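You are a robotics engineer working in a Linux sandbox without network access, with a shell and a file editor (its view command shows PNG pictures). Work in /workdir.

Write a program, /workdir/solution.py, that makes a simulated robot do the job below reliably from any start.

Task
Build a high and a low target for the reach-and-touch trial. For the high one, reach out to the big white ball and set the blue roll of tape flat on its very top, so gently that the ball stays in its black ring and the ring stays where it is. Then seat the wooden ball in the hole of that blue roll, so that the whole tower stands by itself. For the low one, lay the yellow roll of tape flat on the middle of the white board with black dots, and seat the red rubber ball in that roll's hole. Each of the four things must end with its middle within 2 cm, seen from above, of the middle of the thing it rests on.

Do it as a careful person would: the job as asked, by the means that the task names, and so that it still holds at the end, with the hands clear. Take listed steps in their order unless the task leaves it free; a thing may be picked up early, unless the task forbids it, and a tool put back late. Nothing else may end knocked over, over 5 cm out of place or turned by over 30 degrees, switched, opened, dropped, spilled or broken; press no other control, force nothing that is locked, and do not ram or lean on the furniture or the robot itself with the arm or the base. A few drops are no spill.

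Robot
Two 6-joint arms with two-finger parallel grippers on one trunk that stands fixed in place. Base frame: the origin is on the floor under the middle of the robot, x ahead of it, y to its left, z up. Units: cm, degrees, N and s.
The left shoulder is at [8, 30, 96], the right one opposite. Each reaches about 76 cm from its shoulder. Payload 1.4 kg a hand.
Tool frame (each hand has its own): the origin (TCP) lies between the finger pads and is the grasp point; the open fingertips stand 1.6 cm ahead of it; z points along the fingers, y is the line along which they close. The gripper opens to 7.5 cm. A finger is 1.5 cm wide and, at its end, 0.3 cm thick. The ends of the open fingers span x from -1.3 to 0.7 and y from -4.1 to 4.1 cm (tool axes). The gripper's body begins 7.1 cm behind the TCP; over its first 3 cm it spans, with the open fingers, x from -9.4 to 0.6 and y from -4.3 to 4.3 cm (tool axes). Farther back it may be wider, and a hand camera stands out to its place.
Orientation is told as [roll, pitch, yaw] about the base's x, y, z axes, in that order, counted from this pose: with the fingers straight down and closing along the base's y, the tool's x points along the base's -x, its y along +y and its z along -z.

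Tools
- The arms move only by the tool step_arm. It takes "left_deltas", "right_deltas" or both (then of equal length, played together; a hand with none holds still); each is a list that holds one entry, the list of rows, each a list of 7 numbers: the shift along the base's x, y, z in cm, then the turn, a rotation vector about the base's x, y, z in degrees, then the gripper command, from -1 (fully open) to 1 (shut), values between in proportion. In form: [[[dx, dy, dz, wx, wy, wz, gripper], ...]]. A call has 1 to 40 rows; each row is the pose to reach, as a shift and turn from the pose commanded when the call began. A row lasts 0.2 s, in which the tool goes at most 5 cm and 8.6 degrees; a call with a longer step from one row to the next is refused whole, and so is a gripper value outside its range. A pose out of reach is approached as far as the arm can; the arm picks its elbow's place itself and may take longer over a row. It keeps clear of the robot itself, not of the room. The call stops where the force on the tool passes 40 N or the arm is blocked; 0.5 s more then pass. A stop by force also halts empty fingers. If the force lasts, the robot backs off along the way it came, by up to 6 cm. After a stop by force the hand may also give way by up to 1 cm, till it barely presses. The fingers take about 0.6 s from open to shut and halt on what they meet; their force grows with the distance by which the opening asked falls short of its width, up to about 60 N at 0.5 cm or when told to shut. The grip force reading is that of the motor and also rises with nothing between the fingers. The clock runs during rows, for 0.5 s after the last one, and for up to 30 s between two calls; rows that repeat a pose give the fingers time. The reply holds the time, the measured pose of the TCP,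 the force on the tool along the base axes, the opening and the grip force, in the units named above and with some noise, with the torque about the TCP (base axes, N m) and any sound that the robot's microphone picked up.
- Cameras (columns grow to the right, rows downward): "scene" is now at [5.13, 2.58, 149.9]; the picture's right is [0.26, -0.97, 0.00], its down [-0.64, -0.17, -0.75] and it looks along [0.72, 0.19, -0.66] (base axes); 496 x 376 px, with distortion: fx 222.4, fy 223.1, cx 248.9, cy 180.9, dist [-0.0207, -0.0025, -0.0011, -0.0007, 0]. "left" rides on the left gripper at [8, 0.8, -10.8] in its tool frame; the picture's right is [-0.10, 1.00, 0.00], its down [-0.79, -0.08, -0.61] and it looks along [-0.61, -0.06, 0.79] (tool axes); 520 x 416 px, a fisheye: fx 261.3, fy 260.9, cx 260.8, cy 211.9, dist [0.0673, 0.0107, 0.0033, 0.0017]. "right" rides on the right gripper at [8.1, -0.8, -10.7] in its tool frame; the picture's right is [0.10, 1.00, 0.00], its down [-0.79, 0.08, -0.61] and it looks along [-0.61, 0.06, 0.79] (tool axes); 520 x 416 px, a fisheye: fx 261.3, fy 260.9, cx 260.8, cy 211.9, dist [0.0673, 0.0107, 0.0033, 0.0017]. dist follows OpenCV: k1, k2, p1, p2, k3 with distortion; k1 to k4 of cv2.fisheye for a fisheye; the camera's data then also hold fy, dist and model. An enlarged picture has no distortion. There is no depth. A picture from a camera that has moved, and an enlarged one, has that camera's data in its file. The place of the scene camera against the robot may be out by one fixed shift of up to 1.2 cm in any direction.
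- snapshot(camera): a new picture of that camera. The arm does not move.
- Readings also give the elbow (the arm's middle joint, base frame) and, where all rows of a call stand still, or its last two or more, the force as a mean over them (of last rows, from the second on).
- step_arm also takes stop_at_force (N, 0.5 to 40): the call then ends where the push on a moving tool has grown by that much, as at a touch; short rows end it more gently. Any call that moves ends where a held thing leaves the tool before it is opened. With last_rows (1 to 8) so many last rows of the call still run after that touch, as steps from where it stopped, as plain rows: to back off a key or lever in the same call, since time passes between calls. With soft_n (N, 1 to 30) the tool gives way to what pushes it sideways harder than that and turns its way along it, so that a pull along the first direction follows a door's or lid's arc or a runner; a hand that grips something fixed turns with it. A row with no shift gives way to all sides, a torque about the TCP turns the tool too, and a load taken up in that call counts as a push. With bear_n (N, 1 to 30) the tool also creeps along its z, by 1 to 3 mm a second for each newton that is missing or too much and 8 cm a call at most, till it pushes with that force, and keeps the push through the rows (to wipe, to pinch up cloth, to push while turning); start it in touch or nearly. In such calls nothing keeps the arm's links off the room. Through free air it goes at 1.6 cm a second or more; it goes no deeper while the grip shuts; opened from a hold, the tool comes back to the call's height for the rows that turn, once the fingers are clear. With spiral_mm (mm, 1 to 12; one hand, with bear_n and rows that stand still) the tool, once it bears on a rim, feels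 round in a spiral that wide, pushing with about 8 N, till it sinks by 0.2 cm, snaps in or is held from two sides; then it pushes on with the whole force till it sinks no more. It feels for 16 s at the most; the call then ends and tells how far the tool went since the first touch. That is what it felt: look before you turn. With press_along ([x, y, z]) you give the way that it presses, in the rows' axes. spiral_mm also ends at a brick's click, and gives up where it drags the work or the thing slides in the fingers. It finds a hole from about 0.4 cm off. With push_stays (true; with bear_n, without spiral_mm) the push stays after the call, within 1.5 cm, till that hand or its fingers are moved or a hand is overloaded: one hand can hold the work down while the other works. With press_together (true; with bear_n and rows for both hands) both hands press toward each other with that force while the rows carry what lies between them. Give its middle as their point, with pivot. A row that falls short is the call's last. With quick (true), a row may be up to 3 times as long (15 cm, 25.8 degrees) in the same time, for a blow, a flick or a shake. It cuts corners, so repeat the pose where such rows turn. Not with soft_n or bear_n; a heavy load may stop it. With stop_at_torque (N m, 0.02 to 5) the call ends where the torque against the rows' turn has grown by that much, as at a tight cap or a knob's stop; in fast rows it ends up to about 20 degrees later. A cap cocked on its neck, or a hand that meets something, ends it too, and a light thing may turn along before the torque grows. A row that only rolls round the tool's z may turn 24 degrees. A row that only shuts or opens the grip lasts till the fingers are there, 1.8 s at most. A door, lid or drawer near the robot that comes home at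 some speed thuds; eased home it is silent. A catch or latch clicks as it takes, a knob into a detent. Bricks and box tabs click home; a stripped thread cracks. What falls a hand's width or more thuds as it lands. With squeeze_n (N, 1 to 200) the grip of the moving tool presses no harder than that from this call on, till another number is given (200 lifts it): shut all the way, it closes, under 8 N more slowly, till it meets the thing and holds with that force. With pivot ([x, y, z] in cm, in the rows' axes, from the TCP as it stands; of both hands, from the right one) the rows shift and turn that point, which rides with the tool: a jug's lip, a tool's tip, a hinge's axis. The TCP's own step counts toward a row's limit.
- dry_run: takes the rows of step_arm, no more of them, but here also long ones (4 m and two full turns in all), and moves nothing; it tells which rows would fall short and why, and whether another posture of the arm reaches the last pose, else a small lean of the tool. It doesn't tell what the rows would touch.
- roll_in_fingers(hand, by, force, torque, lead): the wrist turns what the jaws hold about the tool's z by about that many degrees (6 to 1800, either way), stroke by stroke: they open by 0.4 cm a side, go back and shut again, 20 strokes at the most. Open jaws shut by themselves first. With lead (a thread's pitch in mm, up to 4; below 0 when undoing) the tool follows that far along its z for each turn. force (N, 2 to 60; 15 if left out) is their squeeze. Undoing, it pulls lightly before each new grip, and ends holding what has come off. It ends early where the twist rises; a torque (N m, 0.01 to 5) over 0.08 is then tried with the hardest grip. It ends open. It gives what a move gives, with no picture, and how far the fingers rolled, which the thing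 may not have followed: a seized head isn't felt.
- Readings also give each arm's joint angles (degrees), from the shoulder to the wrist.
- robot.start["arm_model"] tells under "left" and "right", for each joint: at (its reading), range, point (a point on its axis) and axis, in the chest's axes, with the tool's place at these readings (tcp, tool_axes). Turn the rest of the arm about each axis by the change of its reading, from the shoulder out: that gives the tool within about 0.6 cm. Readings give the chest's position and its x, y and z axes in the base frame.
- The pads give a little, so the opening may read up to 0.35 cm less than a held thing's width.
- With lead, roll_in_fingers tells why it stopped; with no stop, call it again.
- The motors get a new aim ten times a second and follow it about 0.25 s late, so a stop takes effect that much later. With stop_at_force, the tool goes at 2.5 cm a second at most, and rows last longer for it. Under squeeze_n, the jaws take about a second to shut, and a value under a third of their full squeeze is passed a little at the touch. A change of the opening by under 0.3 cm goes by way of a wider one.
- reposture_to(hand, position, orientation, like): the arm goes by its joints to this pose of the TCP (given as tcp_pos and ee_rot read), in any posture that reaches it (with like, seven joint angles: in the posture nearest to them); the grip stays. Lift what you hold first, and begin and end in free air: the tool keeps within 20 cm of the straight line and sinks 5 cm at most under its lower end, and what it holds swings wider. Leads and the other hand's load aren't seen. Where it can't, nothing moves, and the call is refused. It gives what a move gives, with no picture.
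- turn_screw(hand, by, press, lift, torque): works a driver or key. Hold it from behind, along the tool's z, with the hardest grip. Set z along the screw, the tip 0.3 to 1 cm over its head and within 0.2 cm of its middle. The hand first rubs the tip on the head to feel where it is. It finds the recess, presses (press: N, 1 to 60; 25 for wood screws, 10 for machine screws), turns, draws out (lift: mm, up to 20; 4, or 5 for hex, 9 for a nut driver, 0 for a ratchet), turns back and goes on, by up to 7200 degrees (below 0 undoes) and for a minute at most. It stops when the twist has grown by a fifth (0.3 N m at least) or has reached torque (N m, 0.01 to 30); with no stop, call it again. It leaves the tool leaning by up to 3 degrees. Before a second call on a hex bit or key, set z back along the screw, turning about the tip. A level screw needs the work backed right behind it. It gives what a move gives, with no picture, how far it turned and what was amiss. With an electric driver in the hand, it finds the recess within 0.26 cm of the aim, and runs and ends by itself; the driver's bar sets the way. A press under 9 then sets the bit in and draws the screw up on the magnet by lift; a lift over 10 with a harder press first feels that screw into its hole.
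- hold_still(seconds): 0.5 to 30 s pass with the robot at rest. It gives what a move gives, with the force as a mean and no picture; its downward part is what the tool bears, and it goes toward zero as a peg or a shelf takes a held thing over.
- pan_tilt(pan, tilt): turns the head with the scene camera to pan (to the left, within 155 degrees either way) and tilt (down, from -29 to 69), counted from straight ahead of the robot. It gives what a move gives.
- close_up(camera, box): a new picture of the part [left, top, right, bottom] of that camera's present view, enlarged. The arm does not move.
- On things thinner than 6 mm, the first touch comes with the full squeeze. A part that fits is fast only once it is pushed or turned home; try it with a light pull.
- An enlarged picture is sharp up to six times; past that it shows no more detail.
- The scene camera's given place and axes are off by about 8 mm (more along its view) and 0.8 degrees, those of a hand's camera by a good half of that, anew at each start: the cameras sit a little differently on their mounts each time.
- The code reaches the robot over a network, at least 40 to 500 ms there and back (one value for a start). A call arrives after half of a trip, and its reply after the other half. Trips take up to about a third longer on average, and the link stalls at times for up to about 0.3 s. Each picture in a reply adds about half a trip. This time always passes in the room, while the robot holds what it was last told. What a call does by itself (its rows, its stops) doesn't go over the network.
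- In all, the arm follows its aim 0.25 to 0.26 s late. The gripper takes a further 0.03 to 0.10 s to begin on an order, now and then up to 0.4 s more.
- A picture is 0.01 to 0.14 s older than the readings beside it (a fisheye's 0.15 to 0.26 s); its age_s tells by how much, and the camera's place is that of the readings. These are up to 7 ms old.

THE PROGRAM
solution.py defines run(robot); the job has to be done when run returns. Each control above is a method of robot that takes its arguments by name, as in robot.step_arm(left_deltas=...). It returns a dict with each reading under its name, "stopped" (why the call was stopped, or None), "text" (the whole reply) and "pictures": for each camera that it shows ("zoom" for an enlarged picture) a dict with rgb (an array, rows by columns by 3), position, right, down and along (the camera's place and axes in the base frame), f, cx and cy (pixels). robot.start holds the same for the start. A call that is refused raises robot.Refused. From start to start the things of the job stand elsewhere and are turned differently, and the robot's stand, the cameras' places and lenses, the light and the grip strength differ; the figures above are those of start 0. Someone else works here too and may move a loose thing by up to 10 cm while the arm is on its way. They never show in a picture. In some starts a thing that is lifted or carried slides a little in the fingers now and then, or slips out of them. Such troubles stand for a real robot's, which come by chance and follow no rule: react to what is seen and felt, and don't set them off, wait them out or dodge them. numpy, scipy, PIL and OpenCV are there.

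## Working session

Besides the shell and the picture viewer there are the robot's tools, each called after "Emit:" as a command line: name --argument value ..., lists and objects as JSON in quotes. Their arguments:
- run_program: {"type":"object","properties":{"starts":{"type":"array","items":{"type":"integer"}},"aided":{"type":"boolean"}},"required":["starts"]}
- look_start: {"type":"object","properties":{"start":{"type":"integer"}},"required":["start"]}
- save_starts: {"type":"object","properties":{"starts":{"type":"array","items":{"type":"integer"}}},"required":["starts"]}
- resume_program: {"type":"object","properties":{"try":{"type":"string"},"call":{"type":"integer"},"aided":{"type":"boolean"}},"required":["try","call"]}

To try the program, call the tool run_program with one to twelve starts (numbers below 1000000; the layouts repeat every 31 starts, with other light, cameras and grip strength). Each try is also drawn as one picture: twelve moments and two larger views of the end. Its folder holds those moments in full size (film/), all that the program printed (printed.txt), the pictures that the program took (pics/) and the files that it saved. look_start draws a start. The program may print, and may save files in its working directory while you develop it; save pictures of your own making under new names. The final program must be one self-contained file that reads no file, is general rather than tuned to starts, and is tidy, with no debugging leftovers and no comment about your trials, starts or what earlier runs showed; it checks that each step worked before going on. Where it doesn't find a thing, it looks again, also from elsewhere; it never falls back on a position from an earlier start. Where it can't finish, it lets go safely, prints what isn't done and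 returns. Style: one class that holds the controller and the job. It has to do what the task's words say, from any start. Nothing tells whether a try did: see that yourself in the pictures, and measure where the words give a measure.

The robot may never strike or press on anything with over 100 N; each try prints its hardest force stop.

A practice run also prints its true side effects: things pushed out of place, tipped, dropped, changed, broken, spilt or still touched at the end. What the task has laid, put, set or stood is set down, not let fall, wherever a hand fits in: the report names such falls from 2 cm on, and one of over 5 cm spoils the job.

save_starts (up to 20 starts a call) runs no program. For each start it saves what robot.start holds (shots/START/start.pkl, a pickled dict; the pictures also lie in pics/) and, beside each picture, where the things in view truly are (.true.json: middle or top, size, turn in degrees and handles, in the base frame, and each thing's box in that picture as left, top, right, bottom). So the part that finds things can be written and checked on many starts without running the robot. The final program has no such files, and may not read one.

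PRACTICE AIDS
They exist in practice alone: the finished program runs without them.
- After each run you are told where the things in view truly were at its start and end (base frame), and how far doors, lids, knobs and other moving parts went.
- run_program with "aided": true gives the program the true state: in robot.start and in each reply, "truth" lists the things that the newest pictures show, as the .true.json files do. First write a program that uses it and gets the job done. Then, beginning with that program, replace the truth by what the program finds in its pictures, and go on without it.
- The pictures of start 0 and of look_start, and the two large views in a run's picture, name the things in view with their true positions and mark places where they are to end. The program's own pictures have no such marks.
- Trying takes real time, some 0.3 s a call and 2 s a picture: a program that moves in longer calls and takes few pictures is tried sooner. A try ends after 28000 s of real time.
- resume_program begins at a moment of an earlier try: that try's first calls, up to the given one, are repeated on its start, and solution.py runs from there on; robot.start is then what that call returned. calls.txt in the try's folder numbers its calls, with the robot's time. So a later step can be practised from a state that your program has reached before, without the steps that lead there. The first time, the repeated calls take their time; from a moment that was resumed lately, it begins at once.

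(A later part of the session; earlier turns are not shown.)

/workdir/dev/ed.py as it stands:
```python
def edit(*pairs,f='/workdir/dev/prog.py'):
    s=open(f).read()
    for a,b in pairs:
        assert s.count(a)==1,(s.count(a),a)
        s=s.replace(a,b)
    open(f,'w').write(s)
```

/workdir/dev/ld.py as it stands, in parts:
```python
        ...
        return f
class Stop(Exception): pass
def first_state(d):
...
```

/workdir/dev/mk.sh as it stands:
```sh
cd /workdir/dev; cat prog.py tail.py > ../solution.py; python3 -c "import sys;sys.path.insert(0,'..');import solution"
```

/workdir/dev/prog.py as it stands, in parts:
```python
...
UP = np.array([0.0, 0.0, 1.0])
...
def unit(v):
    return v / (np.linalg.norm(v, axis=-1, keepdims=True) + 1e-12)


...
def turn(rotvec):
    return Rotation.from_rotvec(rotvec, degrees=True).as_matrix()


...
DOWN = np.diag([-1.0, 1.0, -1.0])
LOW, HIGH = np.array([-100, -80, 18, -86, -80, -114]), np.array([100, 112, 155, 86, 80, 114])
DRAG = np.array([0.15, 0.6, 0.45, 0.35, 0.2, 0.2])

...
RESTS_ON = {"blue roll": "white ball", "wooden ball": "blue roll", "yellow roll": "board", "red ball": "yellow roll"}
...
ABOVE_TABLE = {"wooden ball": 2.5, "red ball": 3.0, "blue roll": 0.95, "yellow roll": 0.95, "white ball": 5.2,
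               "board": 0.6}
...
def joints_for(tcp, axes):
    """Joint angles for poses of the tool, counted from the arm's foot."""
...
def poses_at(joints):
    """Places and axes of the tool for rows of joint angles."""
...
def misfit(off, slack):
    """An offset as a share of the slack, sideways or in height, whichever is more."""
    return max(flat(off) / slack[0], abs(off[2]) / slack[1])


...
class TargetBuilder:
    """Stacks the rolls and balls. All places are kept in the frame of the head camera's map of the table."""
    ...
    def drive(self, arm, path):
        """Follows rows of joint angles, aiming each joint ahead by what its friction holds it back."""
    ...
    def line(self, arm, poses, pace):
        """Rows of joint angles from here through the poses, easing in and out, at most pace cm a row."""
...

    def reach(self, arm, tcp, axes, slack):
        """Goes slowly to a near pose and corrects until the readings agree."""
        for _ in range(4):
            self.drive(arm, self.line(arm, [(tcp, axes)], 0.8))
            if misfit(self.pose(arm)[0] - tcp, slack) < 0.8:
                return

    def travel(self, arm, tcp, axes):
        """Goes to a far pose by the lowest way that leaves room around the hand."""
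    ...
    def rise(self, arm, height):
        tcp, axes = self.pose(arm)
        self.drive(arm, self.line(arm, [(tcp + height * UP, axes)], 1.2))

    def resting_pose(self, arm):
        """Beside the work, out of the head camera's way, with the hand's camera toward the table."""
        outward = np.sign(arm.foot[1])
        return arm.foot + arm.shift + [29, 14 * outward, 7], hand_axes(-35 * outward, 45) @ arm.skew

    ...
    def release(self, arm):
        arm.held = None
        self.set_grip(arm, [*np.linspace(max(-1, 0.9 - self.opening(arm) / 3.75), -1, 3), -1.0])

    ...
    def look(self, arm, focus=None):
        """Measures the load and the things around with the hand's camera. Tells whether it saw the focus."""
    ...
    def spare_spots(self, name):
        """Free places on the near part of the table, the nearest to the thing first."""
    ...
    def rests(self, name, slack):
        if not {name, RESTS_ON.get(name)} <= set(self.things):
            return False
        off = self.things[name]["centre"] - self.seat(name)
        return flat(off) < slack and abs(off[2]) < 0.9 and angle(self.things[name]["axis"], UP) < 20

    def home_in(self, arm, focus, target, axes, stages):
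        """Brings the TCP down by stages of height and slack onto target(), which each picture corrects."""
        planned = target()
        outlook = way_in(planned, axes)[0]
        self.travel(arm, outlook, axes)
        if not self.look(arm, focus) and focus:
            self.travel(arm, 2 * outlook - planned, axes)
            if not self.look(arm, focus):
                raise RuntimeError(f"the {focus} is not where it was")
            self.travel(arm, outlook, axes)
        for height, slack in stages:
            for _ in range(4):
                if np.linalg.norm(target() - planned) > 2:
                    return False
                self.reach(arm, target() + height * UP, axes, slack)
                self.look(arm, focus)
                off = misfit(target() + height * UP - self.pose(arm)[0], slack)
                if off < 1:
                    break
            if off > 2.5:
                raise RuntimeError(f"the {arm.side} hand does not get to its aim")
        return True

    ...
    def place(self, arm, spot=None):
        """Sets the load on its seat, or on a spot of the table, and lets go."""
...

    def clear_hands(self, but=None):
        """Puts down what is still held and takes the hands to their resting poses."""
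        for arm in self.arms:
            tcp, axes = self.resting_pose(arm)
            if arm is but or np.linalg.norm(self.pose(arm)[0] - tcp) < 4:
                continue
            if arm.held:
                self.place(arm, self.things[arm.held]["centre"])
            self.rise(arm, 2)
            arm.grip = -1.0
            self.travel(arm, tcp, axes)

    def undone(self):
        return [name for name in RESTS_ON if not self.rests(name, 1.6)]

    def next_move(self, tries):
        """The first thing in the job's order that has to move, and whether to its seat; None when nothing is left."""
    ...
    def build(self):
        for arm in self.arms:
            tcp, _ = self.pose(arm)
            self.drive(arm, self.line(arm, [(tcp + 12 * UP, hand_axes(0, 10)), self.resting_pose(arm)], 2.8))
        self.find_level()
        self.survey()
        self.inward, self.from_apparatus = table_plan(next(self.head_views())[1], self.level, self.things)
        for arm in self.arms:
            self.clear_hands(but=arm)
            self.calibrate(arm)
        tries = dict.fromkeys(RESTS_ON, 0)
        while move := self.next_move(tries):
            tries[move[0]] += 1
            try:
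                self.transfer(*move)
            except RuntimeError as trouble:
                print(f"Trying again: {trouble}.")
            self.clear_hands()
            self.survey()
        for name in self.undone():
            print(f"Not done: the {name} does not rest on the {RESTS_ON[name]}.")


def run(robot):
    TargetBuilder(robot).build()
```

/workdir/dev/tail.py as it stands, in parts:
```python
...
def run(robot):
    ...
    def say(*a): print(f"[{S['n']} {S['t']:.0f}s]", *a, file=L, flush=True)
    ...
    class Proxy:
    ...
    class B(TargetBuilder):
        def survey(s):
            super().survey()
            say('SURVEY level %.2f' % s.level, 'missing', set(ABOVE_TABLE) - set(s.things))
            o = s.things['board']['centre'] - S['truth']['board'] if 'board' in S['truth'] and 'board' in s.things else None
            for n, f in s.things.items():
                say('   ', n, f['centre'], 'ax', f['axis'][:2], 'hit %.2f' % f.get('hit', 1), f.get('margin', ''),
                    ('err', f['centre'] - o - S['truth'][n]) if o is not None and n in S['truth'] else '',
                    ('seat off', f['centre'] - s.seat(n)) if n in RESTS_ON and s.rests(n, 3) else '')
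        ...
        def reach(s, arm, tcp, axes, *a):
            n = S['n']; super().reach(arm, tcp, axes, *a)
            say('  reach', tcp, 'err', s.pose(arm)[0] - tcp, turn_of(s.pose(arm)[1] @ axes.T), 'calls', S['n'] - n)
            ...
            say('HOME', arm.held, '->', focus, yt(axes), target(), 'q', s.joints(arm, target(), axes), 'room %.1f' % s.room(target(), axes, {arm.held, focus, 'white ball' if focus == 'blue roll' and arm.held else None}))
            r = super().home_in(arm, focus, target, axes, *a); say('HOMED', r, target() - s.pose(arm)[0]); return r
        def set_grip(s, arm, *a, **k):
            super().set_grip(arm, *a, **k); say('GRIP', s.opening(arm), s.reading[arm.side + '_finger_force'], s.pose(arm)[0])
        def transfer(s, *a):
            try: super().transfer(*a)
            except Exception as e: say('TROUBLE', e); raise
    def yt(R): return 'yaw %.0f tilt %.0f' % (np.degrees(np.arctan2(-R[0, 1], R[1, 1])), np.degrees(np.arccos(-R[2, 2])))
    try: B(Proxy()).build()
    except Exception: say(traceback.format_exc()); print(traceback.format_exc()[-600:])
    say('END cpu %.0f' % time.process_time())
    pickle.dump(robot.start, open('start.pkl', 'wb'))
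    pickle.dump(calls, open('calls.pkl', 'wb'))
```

```bash
cd /workdir && for d in runs/010*; do echo $d; grep "look right" $d/log.txt | sed -E 's/ +/ /g; s/\[ /[/g; s/ \]/]/g; s/ mh.*//; s/ look right//' | awk 'NR<=3||NR==8||NR==12||NR==18'; grep "load.*side" $d/log.txt | grep -v "tilt -180" | sed -E 's/.*load/load/; s/ +/ /g' | awk 'NR==2||NR==8'; done
```

```text
runs/010_start1
[22 44s] tcp [48.21 -2.2 98.66] skew [0.52 -3.38 3.18] shift [0.17 -0.36 0.21]
[24 48s] tcp [46.59 -19.06 92.38] skew [0.81 -3.3 3.08] shift [-0.08 -0.64 0.77]
[26 53s] tcp [50.5 -17.52 88.86] skew [0.71 -3.2 3.15] shift [0. -0.8 0.78]
[37 76s] tcp [71.35 -23.14 97.17] skew [0.46 -3.07 3.12] shift [-0.05 -0.76 0.7]
[56 111s] tcp [45.34 -8.18 87.52] skew [1.1 -3.22 3.3] shift [0.14 -0.37 0.18]
[70 140s] tcp [71.33 -22.87 99.39] skew [1.01 -3.06 3.24] shift [-0.06 -0.59 0.65]
load [0.38 0.02 0.69] tilt 59.8 side -0.0 hit 0.91
load [ 0.02 -0.03 0.93] tilt 29.5 side -0.1 hit 1.00
runs/010_start10
[24 38s] tcp [48.38 -4.34 97.81] skew [-1.08 0.96 -2.31] shift [0.37 -1.89 -0.73]
[26 42s] tcp [52.04 -20.47 92.21] skew [-1.34 0.18 -2.31] shift [0.18 -1.69 -0.35]
[28 45s] tcp [55.61 -18.45 88.86] skew [-1.25 0.1 -2.37] shift [0.25 -1.96 -0.46]
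[39 62s] tcp [66.72 -24.53 101.46] skew [-1.16 0.26 -2.53] shift [0.11 -2.08 -0.75]
[60 92s] tcp [41.73 -10.54 93.08] skew [-1.1 0.62 -2.47] shift [0.21 -1.82 -0.66]
[73 117s] tcp [70.88 -23.47 99.41] skew [-1.26 0.92 -2.53] shift [0.19 -1.94 -0.81]
load [0.35 0.01 0.54] tilt 55.0 side -0.2 hit 0.97
load [-0.05 -0.01 0.96] tilt 29.7 side -0.1 hit 0.99
runs/010_start11
[23 36s] tcp [50.8 1.2 96.32] skew [-0.19 2.3 1.96] shift [1.66 0.65 -1.59]
[25 41s] tcp [53.82 -19.48 90.8] skew [-0.42 2.33 2.06] shift [1.56 1.23 -1.76]
[27 44s] tcp [57.81 -19.22 88.58] skew [-0.44 2.33 2.05] shift [1.59 1.21 -1.77]
[39 64s] tcp [72.17 -20.67 96.27] skew [-1. 2.14 2.11] shift [1.69 1.1 -2.04]
[59 94s] tcp [46.55 -5.57 86.78] skew [-0.21 2.21 2.13] shift [1.5 0.86 -1.57]
load [0.21 0.02 0.75] tilt 55.0 side -0.0 hit 1.00
load [-0.04 0.01 0.91] tilt 30.0 side -0.2 hit 0.99
runs/010_start12
[24 46s] tcp [43.28 5.1 99.09] skew [-0.02 0.78 -1.72] shift [0.43 0.29 -0.02]
[26 51s] tcp [44.72 -13.01 92.7] skew [-0.57 0.61 -1.68] shift [0.28 0.56 0.03]
[28 55s] tcp [48.49 -11.94 89.91] skew [-0.58 0.63 -1.7] shift [0.3 0.53 0.05]
[39 79s] tcp [65.99 -16.44 98.08] skew [-0.92 0.54 -1.59] shift [0.43 0.58 -0.07]
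[59 117s] tcp [40.31 -1.25 88.14] skew [-0.29 0.9 -1.6] shift [0.46 0.22 0.06]
load [0.47 0. 1.06] tilt 53.6 side -0.2 hit 0.66
load [-0.16 -0.01 1.22] tilt 24.7 side -0.0 hit 0.98
runs/010_start13
[24 36s] tcp [45.84 6.02 96.43] skew [-1.57 -4.82 -2.38] shift [1.31 1.54 -0.76]
[26 41s] tcp [60.31 -8.32 90.92] skew [-0.44 -4.44 -3.58] shift [1.68 0.99 -0.43]
[28 44s] tcp [63.26 -5.65 87.86] skew [-0.45 -4.47 -3.62] shift [1.66 0.81 -0.49]
[39 62s] tcp [55.41 -18.19 88.02] skew [-0.36 -4.42 -3.76] shift [1.65 0.72 -0.51]
[60 89s] tcp [55.35 -18.37 87.68] skew [-0.46 -4.25 -3.72] shift [1.4 0.53 0.05]
[73 109s] tcp [67.89 -16.69 94.96] skew [-1.28 -4.77 -3.19] shift [1.55 0.55 -0.09]
load [0.34 0.02 1.03] tilt 50.9 side -0.8 hit 0.62
load [0.25 0.02 0.77] tilt 56.5 side 0.8 hit 0.97
runs/010_start2
[24 41s] tcp [45.71 0.53 99.98] skew [-0.94 -0.39 -1.8] shift [-0.97 0.67 0.58]
[26 47s] tcp [55.15 -13.03 93.14] skew [-1.04 -0.56 -1.78] shift [-0.94 0.8 0.71]
[28 51s] tcp [59.25 -11.79 90.48] skew [-1. -0.6 -1.78] shift [-0.92 0.74 0.68]
[39 71s] tcp [51.73 -18.1 88.42] skew [-1.36 -0.54 -1.93] shift [-0.92 0.8 0.72]
[62 105s] tcp [51.51 -18.33 87.3] skew [-1.03 -0.62 -1.82] shift [-1. 0.53 0.78]
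[87 150s] tcp [40.45 -8.7 94.14] skew [-1.01 -0.57 -1.82] shift [-0.91 0.6 0.68]
load [0.08 0.01 0.84] tilt 34.3 side 0.1 hit 0.94
load [0.63 0.01 0.74] tilt 60.8 side -0.1 hit 0.98
```

```bash
cd /workdir/dev && cat > fr3.py <<'E'
from prog import *
import pickle,glob
np.set_printoptions(precision=2,suppress=True,linewidth=200)
D=[]
for d in sorted(glob.glob('/workdir/runs/010*')):
    C=pickle.load(open(d+'/calls.pkl','rb'));st=pickle.load(open(d+'/start.pkl','rb'))
    for h in('left','right'):
        foot=np.array([6,30 if h=='left' else -30,96])
        def pose(r): return r[h+'_tcp_pos']-foot,Rotation.from_euler('xyz',r[h+'_ee_rot'],degrees=True).as_matrix()@DOWN
        aim=pose(st);q0=joints_for(*aim);a0=q0;S=[]
        for i,(n,k,r) in enumerate(C,1):
            if h+'_deltas' in k:
                rows=np.array(k[h+'_deltas'][0]);A=joints_for(aim[0]+rows[:,:3],turn(rows[:,3:6])@aim[1])
                row=rows[-1];aim=(aim[0]+row[:3],turn(row[3:6])@aim[1])
                q=joints_for(*pose(r));S.append(dict(i=i,A=A,a0=a0,q0=q0,q=q,still=not rows[:,:6].any()));q0,a0=q,A[-1]
        D.append((d,h,S))
pickle.dump(D,open('FR.pkl','wb'))
# plot lag after vs dq for each joint, per run
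im=np.full((6*200,6*260,3),255,np.uint8)
for n,(d,h,S) in enumerate(D):
    for j in (1,2,3):
        ox,oy=((n%2)*3+j-1)*260+130,(n//2)*200+100
        cv2.line(im,(ox-125,oy),(ox+125,oy),(200,200,200));cv2.line(im,(ox,oy-95),(ox,oy+95),(200,200,200))
        for v in(-1,1):cv2.line(im,(ox-125,oy+50*v),(ox+125,oy+50*v),(235,235,235))
        for s in S:
            dq=(s['q']-s['q0'])[j];lag=(s['A'][-1]-s['q'])[j]
            col=(0,160,0) if s['still'] else (255,0,0) if s['q'][2]<55 else (0,0,255)
            cv2.circle(im,(int(ox+25*np.arcsinh(dq*2)),int(oy-50*lag)),2,col,-1)
from PIL import Image;Image.fromarray(im).save('/workdir/pics/a.png')
E
python3 fr3.py
```

```text
(no output)
```

View /workdir/pics/a.png

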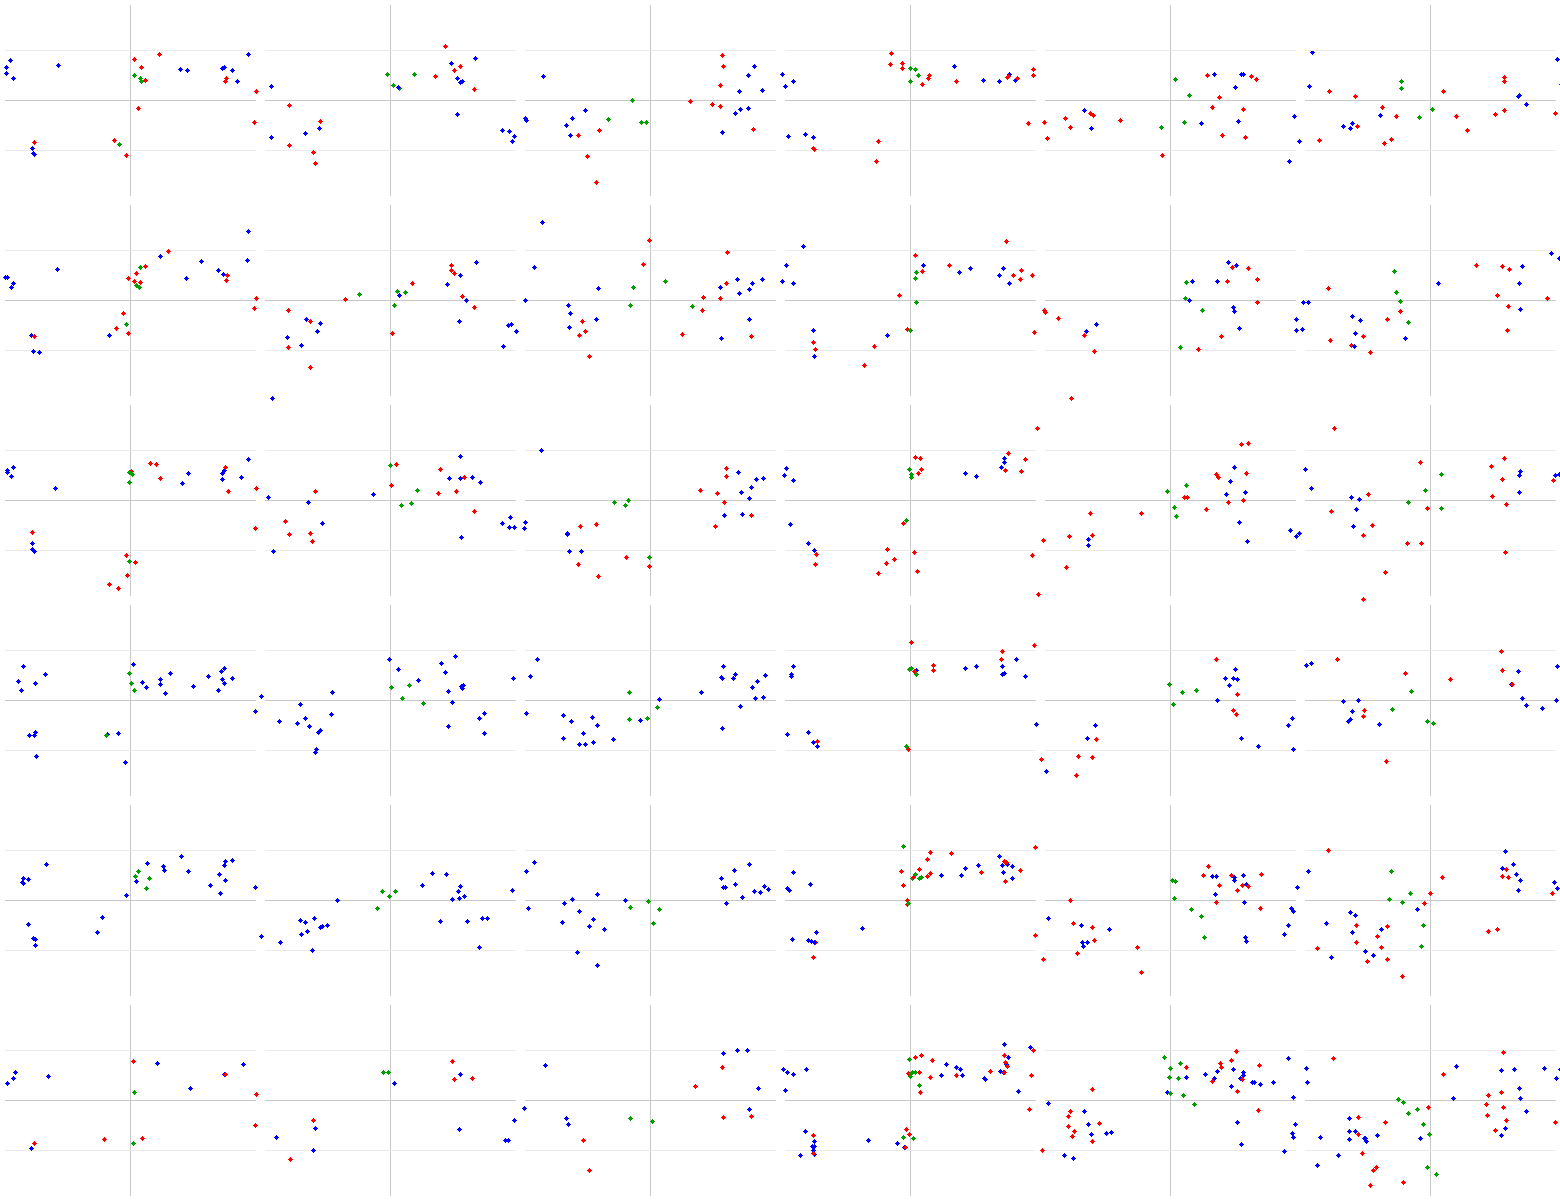

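```bash
cd /workdir/dev && cat > fr4.py <<'E'
from prog import *
import pickle
np.set_printoptions(precision=2,suppress=True,linewidth=200)
D=pickle.load(open('FR.pkl','rb'))
def ev(g,DR,show=False,ret=False):
    E=[];R=[]
    for d,h,S in D:
        sag=np.zeros(6);prev=np.zeros(6)
        for s in S:
            # predicted joints: stick until the aim is more than DRAG away
            q=s['q0'].copy()
            for a in s['A']: q=np.clip(q,a-sag-DR,a-sag+DR)
            res=q-s['q']
            P,_=poses_at(np.array([q,s['q'],s['q0']]))
            if not s['still'] and np.linalg.norm(P[1]-P[2])<3.3: E.append(np.r_[P[1]-P[0],P[1]-P[2],len(s['A'])]);R.append(np.r_[res,prev])
            prev=res
            sag=sag+g*res*(not s['still'])
    E=np.array(E)
    if ret: return E,np.array(R)
    return np.sqrt((E[:,:3]**2).mean(0)),np.percentile(np.abs(E[:,2]),[90,99]),len(E)
for g in(0,.1,.2,.35,.5,.7,1): print(g,ev(g,DRAG),ev(g,np.array([.15,.7,.4,.3,.2,.2]))[0],ev(g,np.array([.15,.7,.3,.15,.2,.2]))[0])
E,R=ev(.1,DRAG,ret=True)
print(np.corrcoef(R[:,[1,2,3,7,8,9]].T));print(R.std(0))
for lo,hi in((-4,-2),(-2,-1.3),(-1.3,-.6),(-.6,-.2),(-.2,.2),(.2,3)):
    m=(E[:,5]-E[:,2]>lo)&(E[:,5]-E[:,2]<hi);print(lo,hi,m.sum(),E[m,:3].mean(0),E[m,:3].std(0))
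E
python3 fr4.py
```

```text
0 (array([0.16, 0.09, 0.39]), array([0.59, 1.25]), 136) [0.16 0.09 0.37] [0.17 0.1  0.36]
0.1 (array([0.12, 0.08, 0.3 ]), array([0.47, 0.96]), 136) [0.12 0.08 0.26] [0.13 0.08 0.26]
0.2 (array([0.1 , 0.08, 0.29]), array([0.52, 0.88]), 136) [0.11 0.08 0.25] [0.12 0.08 0.24]
0.35 (array([0.09, 0.08, 0.28]), array([0.51, 0.76]), 136) [0.1  0.08 0.23] [0.11 0.08 0.24]
0.5 (array([0.09, 0.08, 0.27]), array([0.52, 0.73]), 136) [0.09 0.08 0.22] [0.11 0.08 0.23]
0.7 (array([0.08, 0.08, 0.26]), array([0.5 , 0.73]), 136) [0.09 0.08 0.21] [0.11 0.08 0.22]
1 (array([0.08, 0.08, 0.26]), array([0.47, 0.75]), 136) [0.09 0.08 0.21] [0.12 0.09 0.22]
[[ 1.   -0.46  0.58  0.41 -0.17  0.35]
 [-0.46  1.   -0.63 -0.12  0.26 -0.2 ]
 [ 0.58 -0.63  1.    0.07 -0.07  0.5 ]
 [ 0.41 -0.12  0.07  1.   -0.62  0.46]
 [-0.17  0.26 -0.07 -0.62  1.   -0.64]
 [ 0.35 -0.2   0.5   0.46 -0.64  1.  ]]
[0.09 0.27 0.37 0.45 0.16 0.12 0.09 0.28 0.4  0.47 0.17 0.15]
-4 -2 30 [-0.02  0.01  0.01] [0.07 0.06 0.12]
-2 -1.3 25 [-0.11  0.01 -0.16] [0.1  0.1  0.32]
-1.3 -0.6 16 [-0.09  0.   -0.  ] [0.09 0.07 0.11]
-0.6 -0.2 14 [-0.05 -0.06 -0.15] [0.11 0.07 0.18]
-0.2 0.2 6 [ 0.   -0.11 -0.05] [0.13 0.07 0.12]
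0.2 3 45 [ 0.01  0.   -0.06] [0.11 0.07 0.41]
```

```bash
cd /workdir/dev && cat > fr5.py <<'E'
from prog import *
import pickle
np.set_printoptions(precision=2,suppress=True,linewidth=200)
D=pickle.load(open('FR.pkl','rb'))
for d,h,S in D:
    for k,s in enumerate(S):
        P,_=poses_at(np.array([s['q'],s['q0']]))
        run=[t for t in S[k:k+3] if not t['still']]
        if len(run)==3 and run[2]['i']==s['i']+2 and S[k-1]['i']!=s['i']-1 and np.linalg.norm(P[0]-P[1])<3.3:
            print(d[-8:],h,'lag0',(s['a0']-s['q0'])[1:4],'q',s['q0'][1:4])
            for t in S[k:k+4]:
                if t['i']-s['i']>3 or t['still']: break
                P,_=poses_at(np.array([t['q'],t['q0']]))
                print('   ',t['i'],len(t['A']),'dcmd',(t['A'][-1]-t['a0'])[1:4],'dq',(t['q']-t['q0'])[1:4],'lag',(t['A'][-1]-t['q'])[1:4],'dz %.2f'%(P[0]-P[1])[2])
E
python3 fr5.py | head -64
```

```text
_start11 right lag0 [ 0.59 -0.73  0.07] q [46.21 36.17 22.08]
    67 6 dcmd [-1.88  6.22 -5.61] dq [ 0.15  4.37 -3.55] lag [-1.43  1.11 -1.99] dz -2.35
    68 4 dcmd [-0.83  0.94 -0.92] dq [-0.8   1.54 -1.45] lag [-1.46  0.51 -1.46] dz 0.17
    69 3 dcmd [-0.03 -1.5   0.42] dq [-0.51 -0.72 -0.17] lag [-0.98 -0.28 -0.86] dz 1.18
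    70 4 dcmd [1.68 0.63 0.64] dq [ 0.17  0.3  -0.06] lag [ 0.53  0.05 -0.17] dz -0.40
0_start2 right lag0 [ 0.7  -0.7  -0.62] q [ 16.96 112.93 -23.07]
    59 8 dcmd [ 4.71  2.18 -6.02] dq [ 4.99  0.98 -6.27] lag [ 0.42  0.51 -0.38] dz -2.59
    60 3 dcmd [-1.48  0.3   0.94] dq [-0.1   0.37  0.53] lag [-0.96  0.45  0.03] dz -0.32
    61 3 dcmd [-0.18 -0.33 -0.99] dq [-0.26 -0.04 -0.19] lag [-0.87  0.16 -0.76] dz 0.30
```

```bash
cd /workdir/dev && cat > /tmp/e.py <<'E'
import sys; sys.path.insert(0,'/workdir/dev')
from ed import edit
edit(
('DRAG = np.array([0.15, 0.6, 0.45, 0.35, 0.2, 0.2])','DRAG = np.array([0.15, 0.7, 0.4, 0.3, 0.2, 0.2])'),
('''    def reach(self, arm, tcp, axes, slack):
        """Goes slowly to a near pose and corrects until the readings agree."""
        for _ in range(4):
            self.drive(arm, self.line(arm, [(tcp, axes)], 0.8))
            if misfit(self.pose(arm)[0] - tcp, slack) < 0.8:
                return
''','''    def reach(self, arm, tcp, axes):
        """Goes slowly and straight to a near pose."""
        self.drive(arm, self.line(arm, [(tcp, axes)], 0.6))
'''),
('''        for height, slack in stages:
            for _ in range(4):
                if np.linalg.norm(target() - planned) > 2:
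                    return False
                self.reach(arm, target() + height * UP, axes, slack)
                self.look(arm, focus)
                off = misfit(target() + height * UP - self.pose(arm)[0], slack)
''','''        # On a slight slant the shoulder keeps turning one way, so that its friction does not change sides.
        slant = UP - 0.2 * unit((planned - arm.foot) * [1, 1, 0])
        for height, slack in stages:
            for _ in range(4):
                if np.linalg.norm(target() - planned) > 2:
                    return False
                self.reach(arm, target() + height * slant, axes)
                self.look(arm, focus)
                off = misfit(target() + height * slant - self.pose(arm)[0], slack)
'''),
('''    def clear_hands(self, but=None):
        """Puts down what is still held and takes the hands to their resting poses."""
        for arm in self.arms:
            tcp, axes = self.resting_pose(arm)
            if arm is but or np.linalg.norm(self.pose(arm)[0] - tcp) < 4:
                continue
            if arm.held:
                self.place(arm, self.things[arm.held]["centre"])
            self.rise(arm, 2)
            arm.grip = -1.0
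            self.travel(arm, tcp, axes)
''','''    def attempt(self, step, *arguments, **options):
        """Runs a step and reports its failure instead of raising it, so that the hands can still be cleared."""
        try:
            step(*arguments, **options)
        except Exception as trouble:
            print(f"Trouble: {trouble}.")

    def put_back(self, arm):
        """Sets the load down where it came from, else on a spare spot, else on whatever lies below it."""
        for spot in [self.things[arm.held]["centre"], *self.spare_spots(arm.held)[::10]]:
            if arm.held:
                self.attempt(self.place, arm, spot)
        if arm.held:
            rows = np.tile([0, 0, 0, 0, 0, 0, arm.grip], (30, 1))
            rows[:, 2] = np.linspace(0, self.level + ABOVE_TABLE[arm.held] - self.pose(arm)[0][2], len(rows))
            self.attempt(self.send, arm, rows, stop_at_force=15)
            self.release(arm)

    def withdraw(self, arm):
        if arm.held:
            self.put_back(arm)
        self.rise(arm, 2)
        arm.grip = -1.0
        self.travel(arm, *self.resting_pose(arm))

    def clear_hands(self, but=None):
        """Puts down what is still held and takes the hands to their resting poses."""
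        for arm in self.arms:
            for _ in range(3):
                if arm is not but and np.linalg.norm(self.pose(arm)[0] - self.resting_pose(arm)[0]) > 4:
                    self.attempt(self.withdraw, arm)
'''),
('''            try:
                self.transfer(*move)
            except RuntimeError as trouble:
                print(f"Trying again: {trouble}.")
            self.clear_hands()
            self.survey()
        for name in self.undone():
            print(f"Not done: the {name} does not rest on the {RESTS_ON[name]}.")


def run(robot):
    TargetBuilder(robot).build()''','''            self.attempt(self.transfer, *move)
            self.clear_hands()
            self.survey()

    def run(self):
        self.attempt(self.build)
        self.clear_hands()
        for name, base in RESTS_ON.items():
            if not self.rests(name, 1.6):
                print(f"Not done: the {name} does not rest on the {base}.")


def run(robot):
    TargetBuilder(robot).run()'''),
('''    def undone(self):
        return [name for name in RESTS_ON if not self.rests(name, 1.6)]

''',''),
)
edit(('B(Proxy()).build()','B(Proxy()).run()'),
("except Exception as e: say('TROUBLE', e); raise","except Exception as e: say('TROUBLE', e if isinstance(e, RuntimeError) else traceback.format_exc()); raise"),f='/workdir/dev/tail.py')
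edit(('class Stop(Exception)','class Stop(BaseException)'),f='/workdir/dev/ld.py')
E
python3 /tmp/e.py && sh mk.sh
```

```text
(no output)
```

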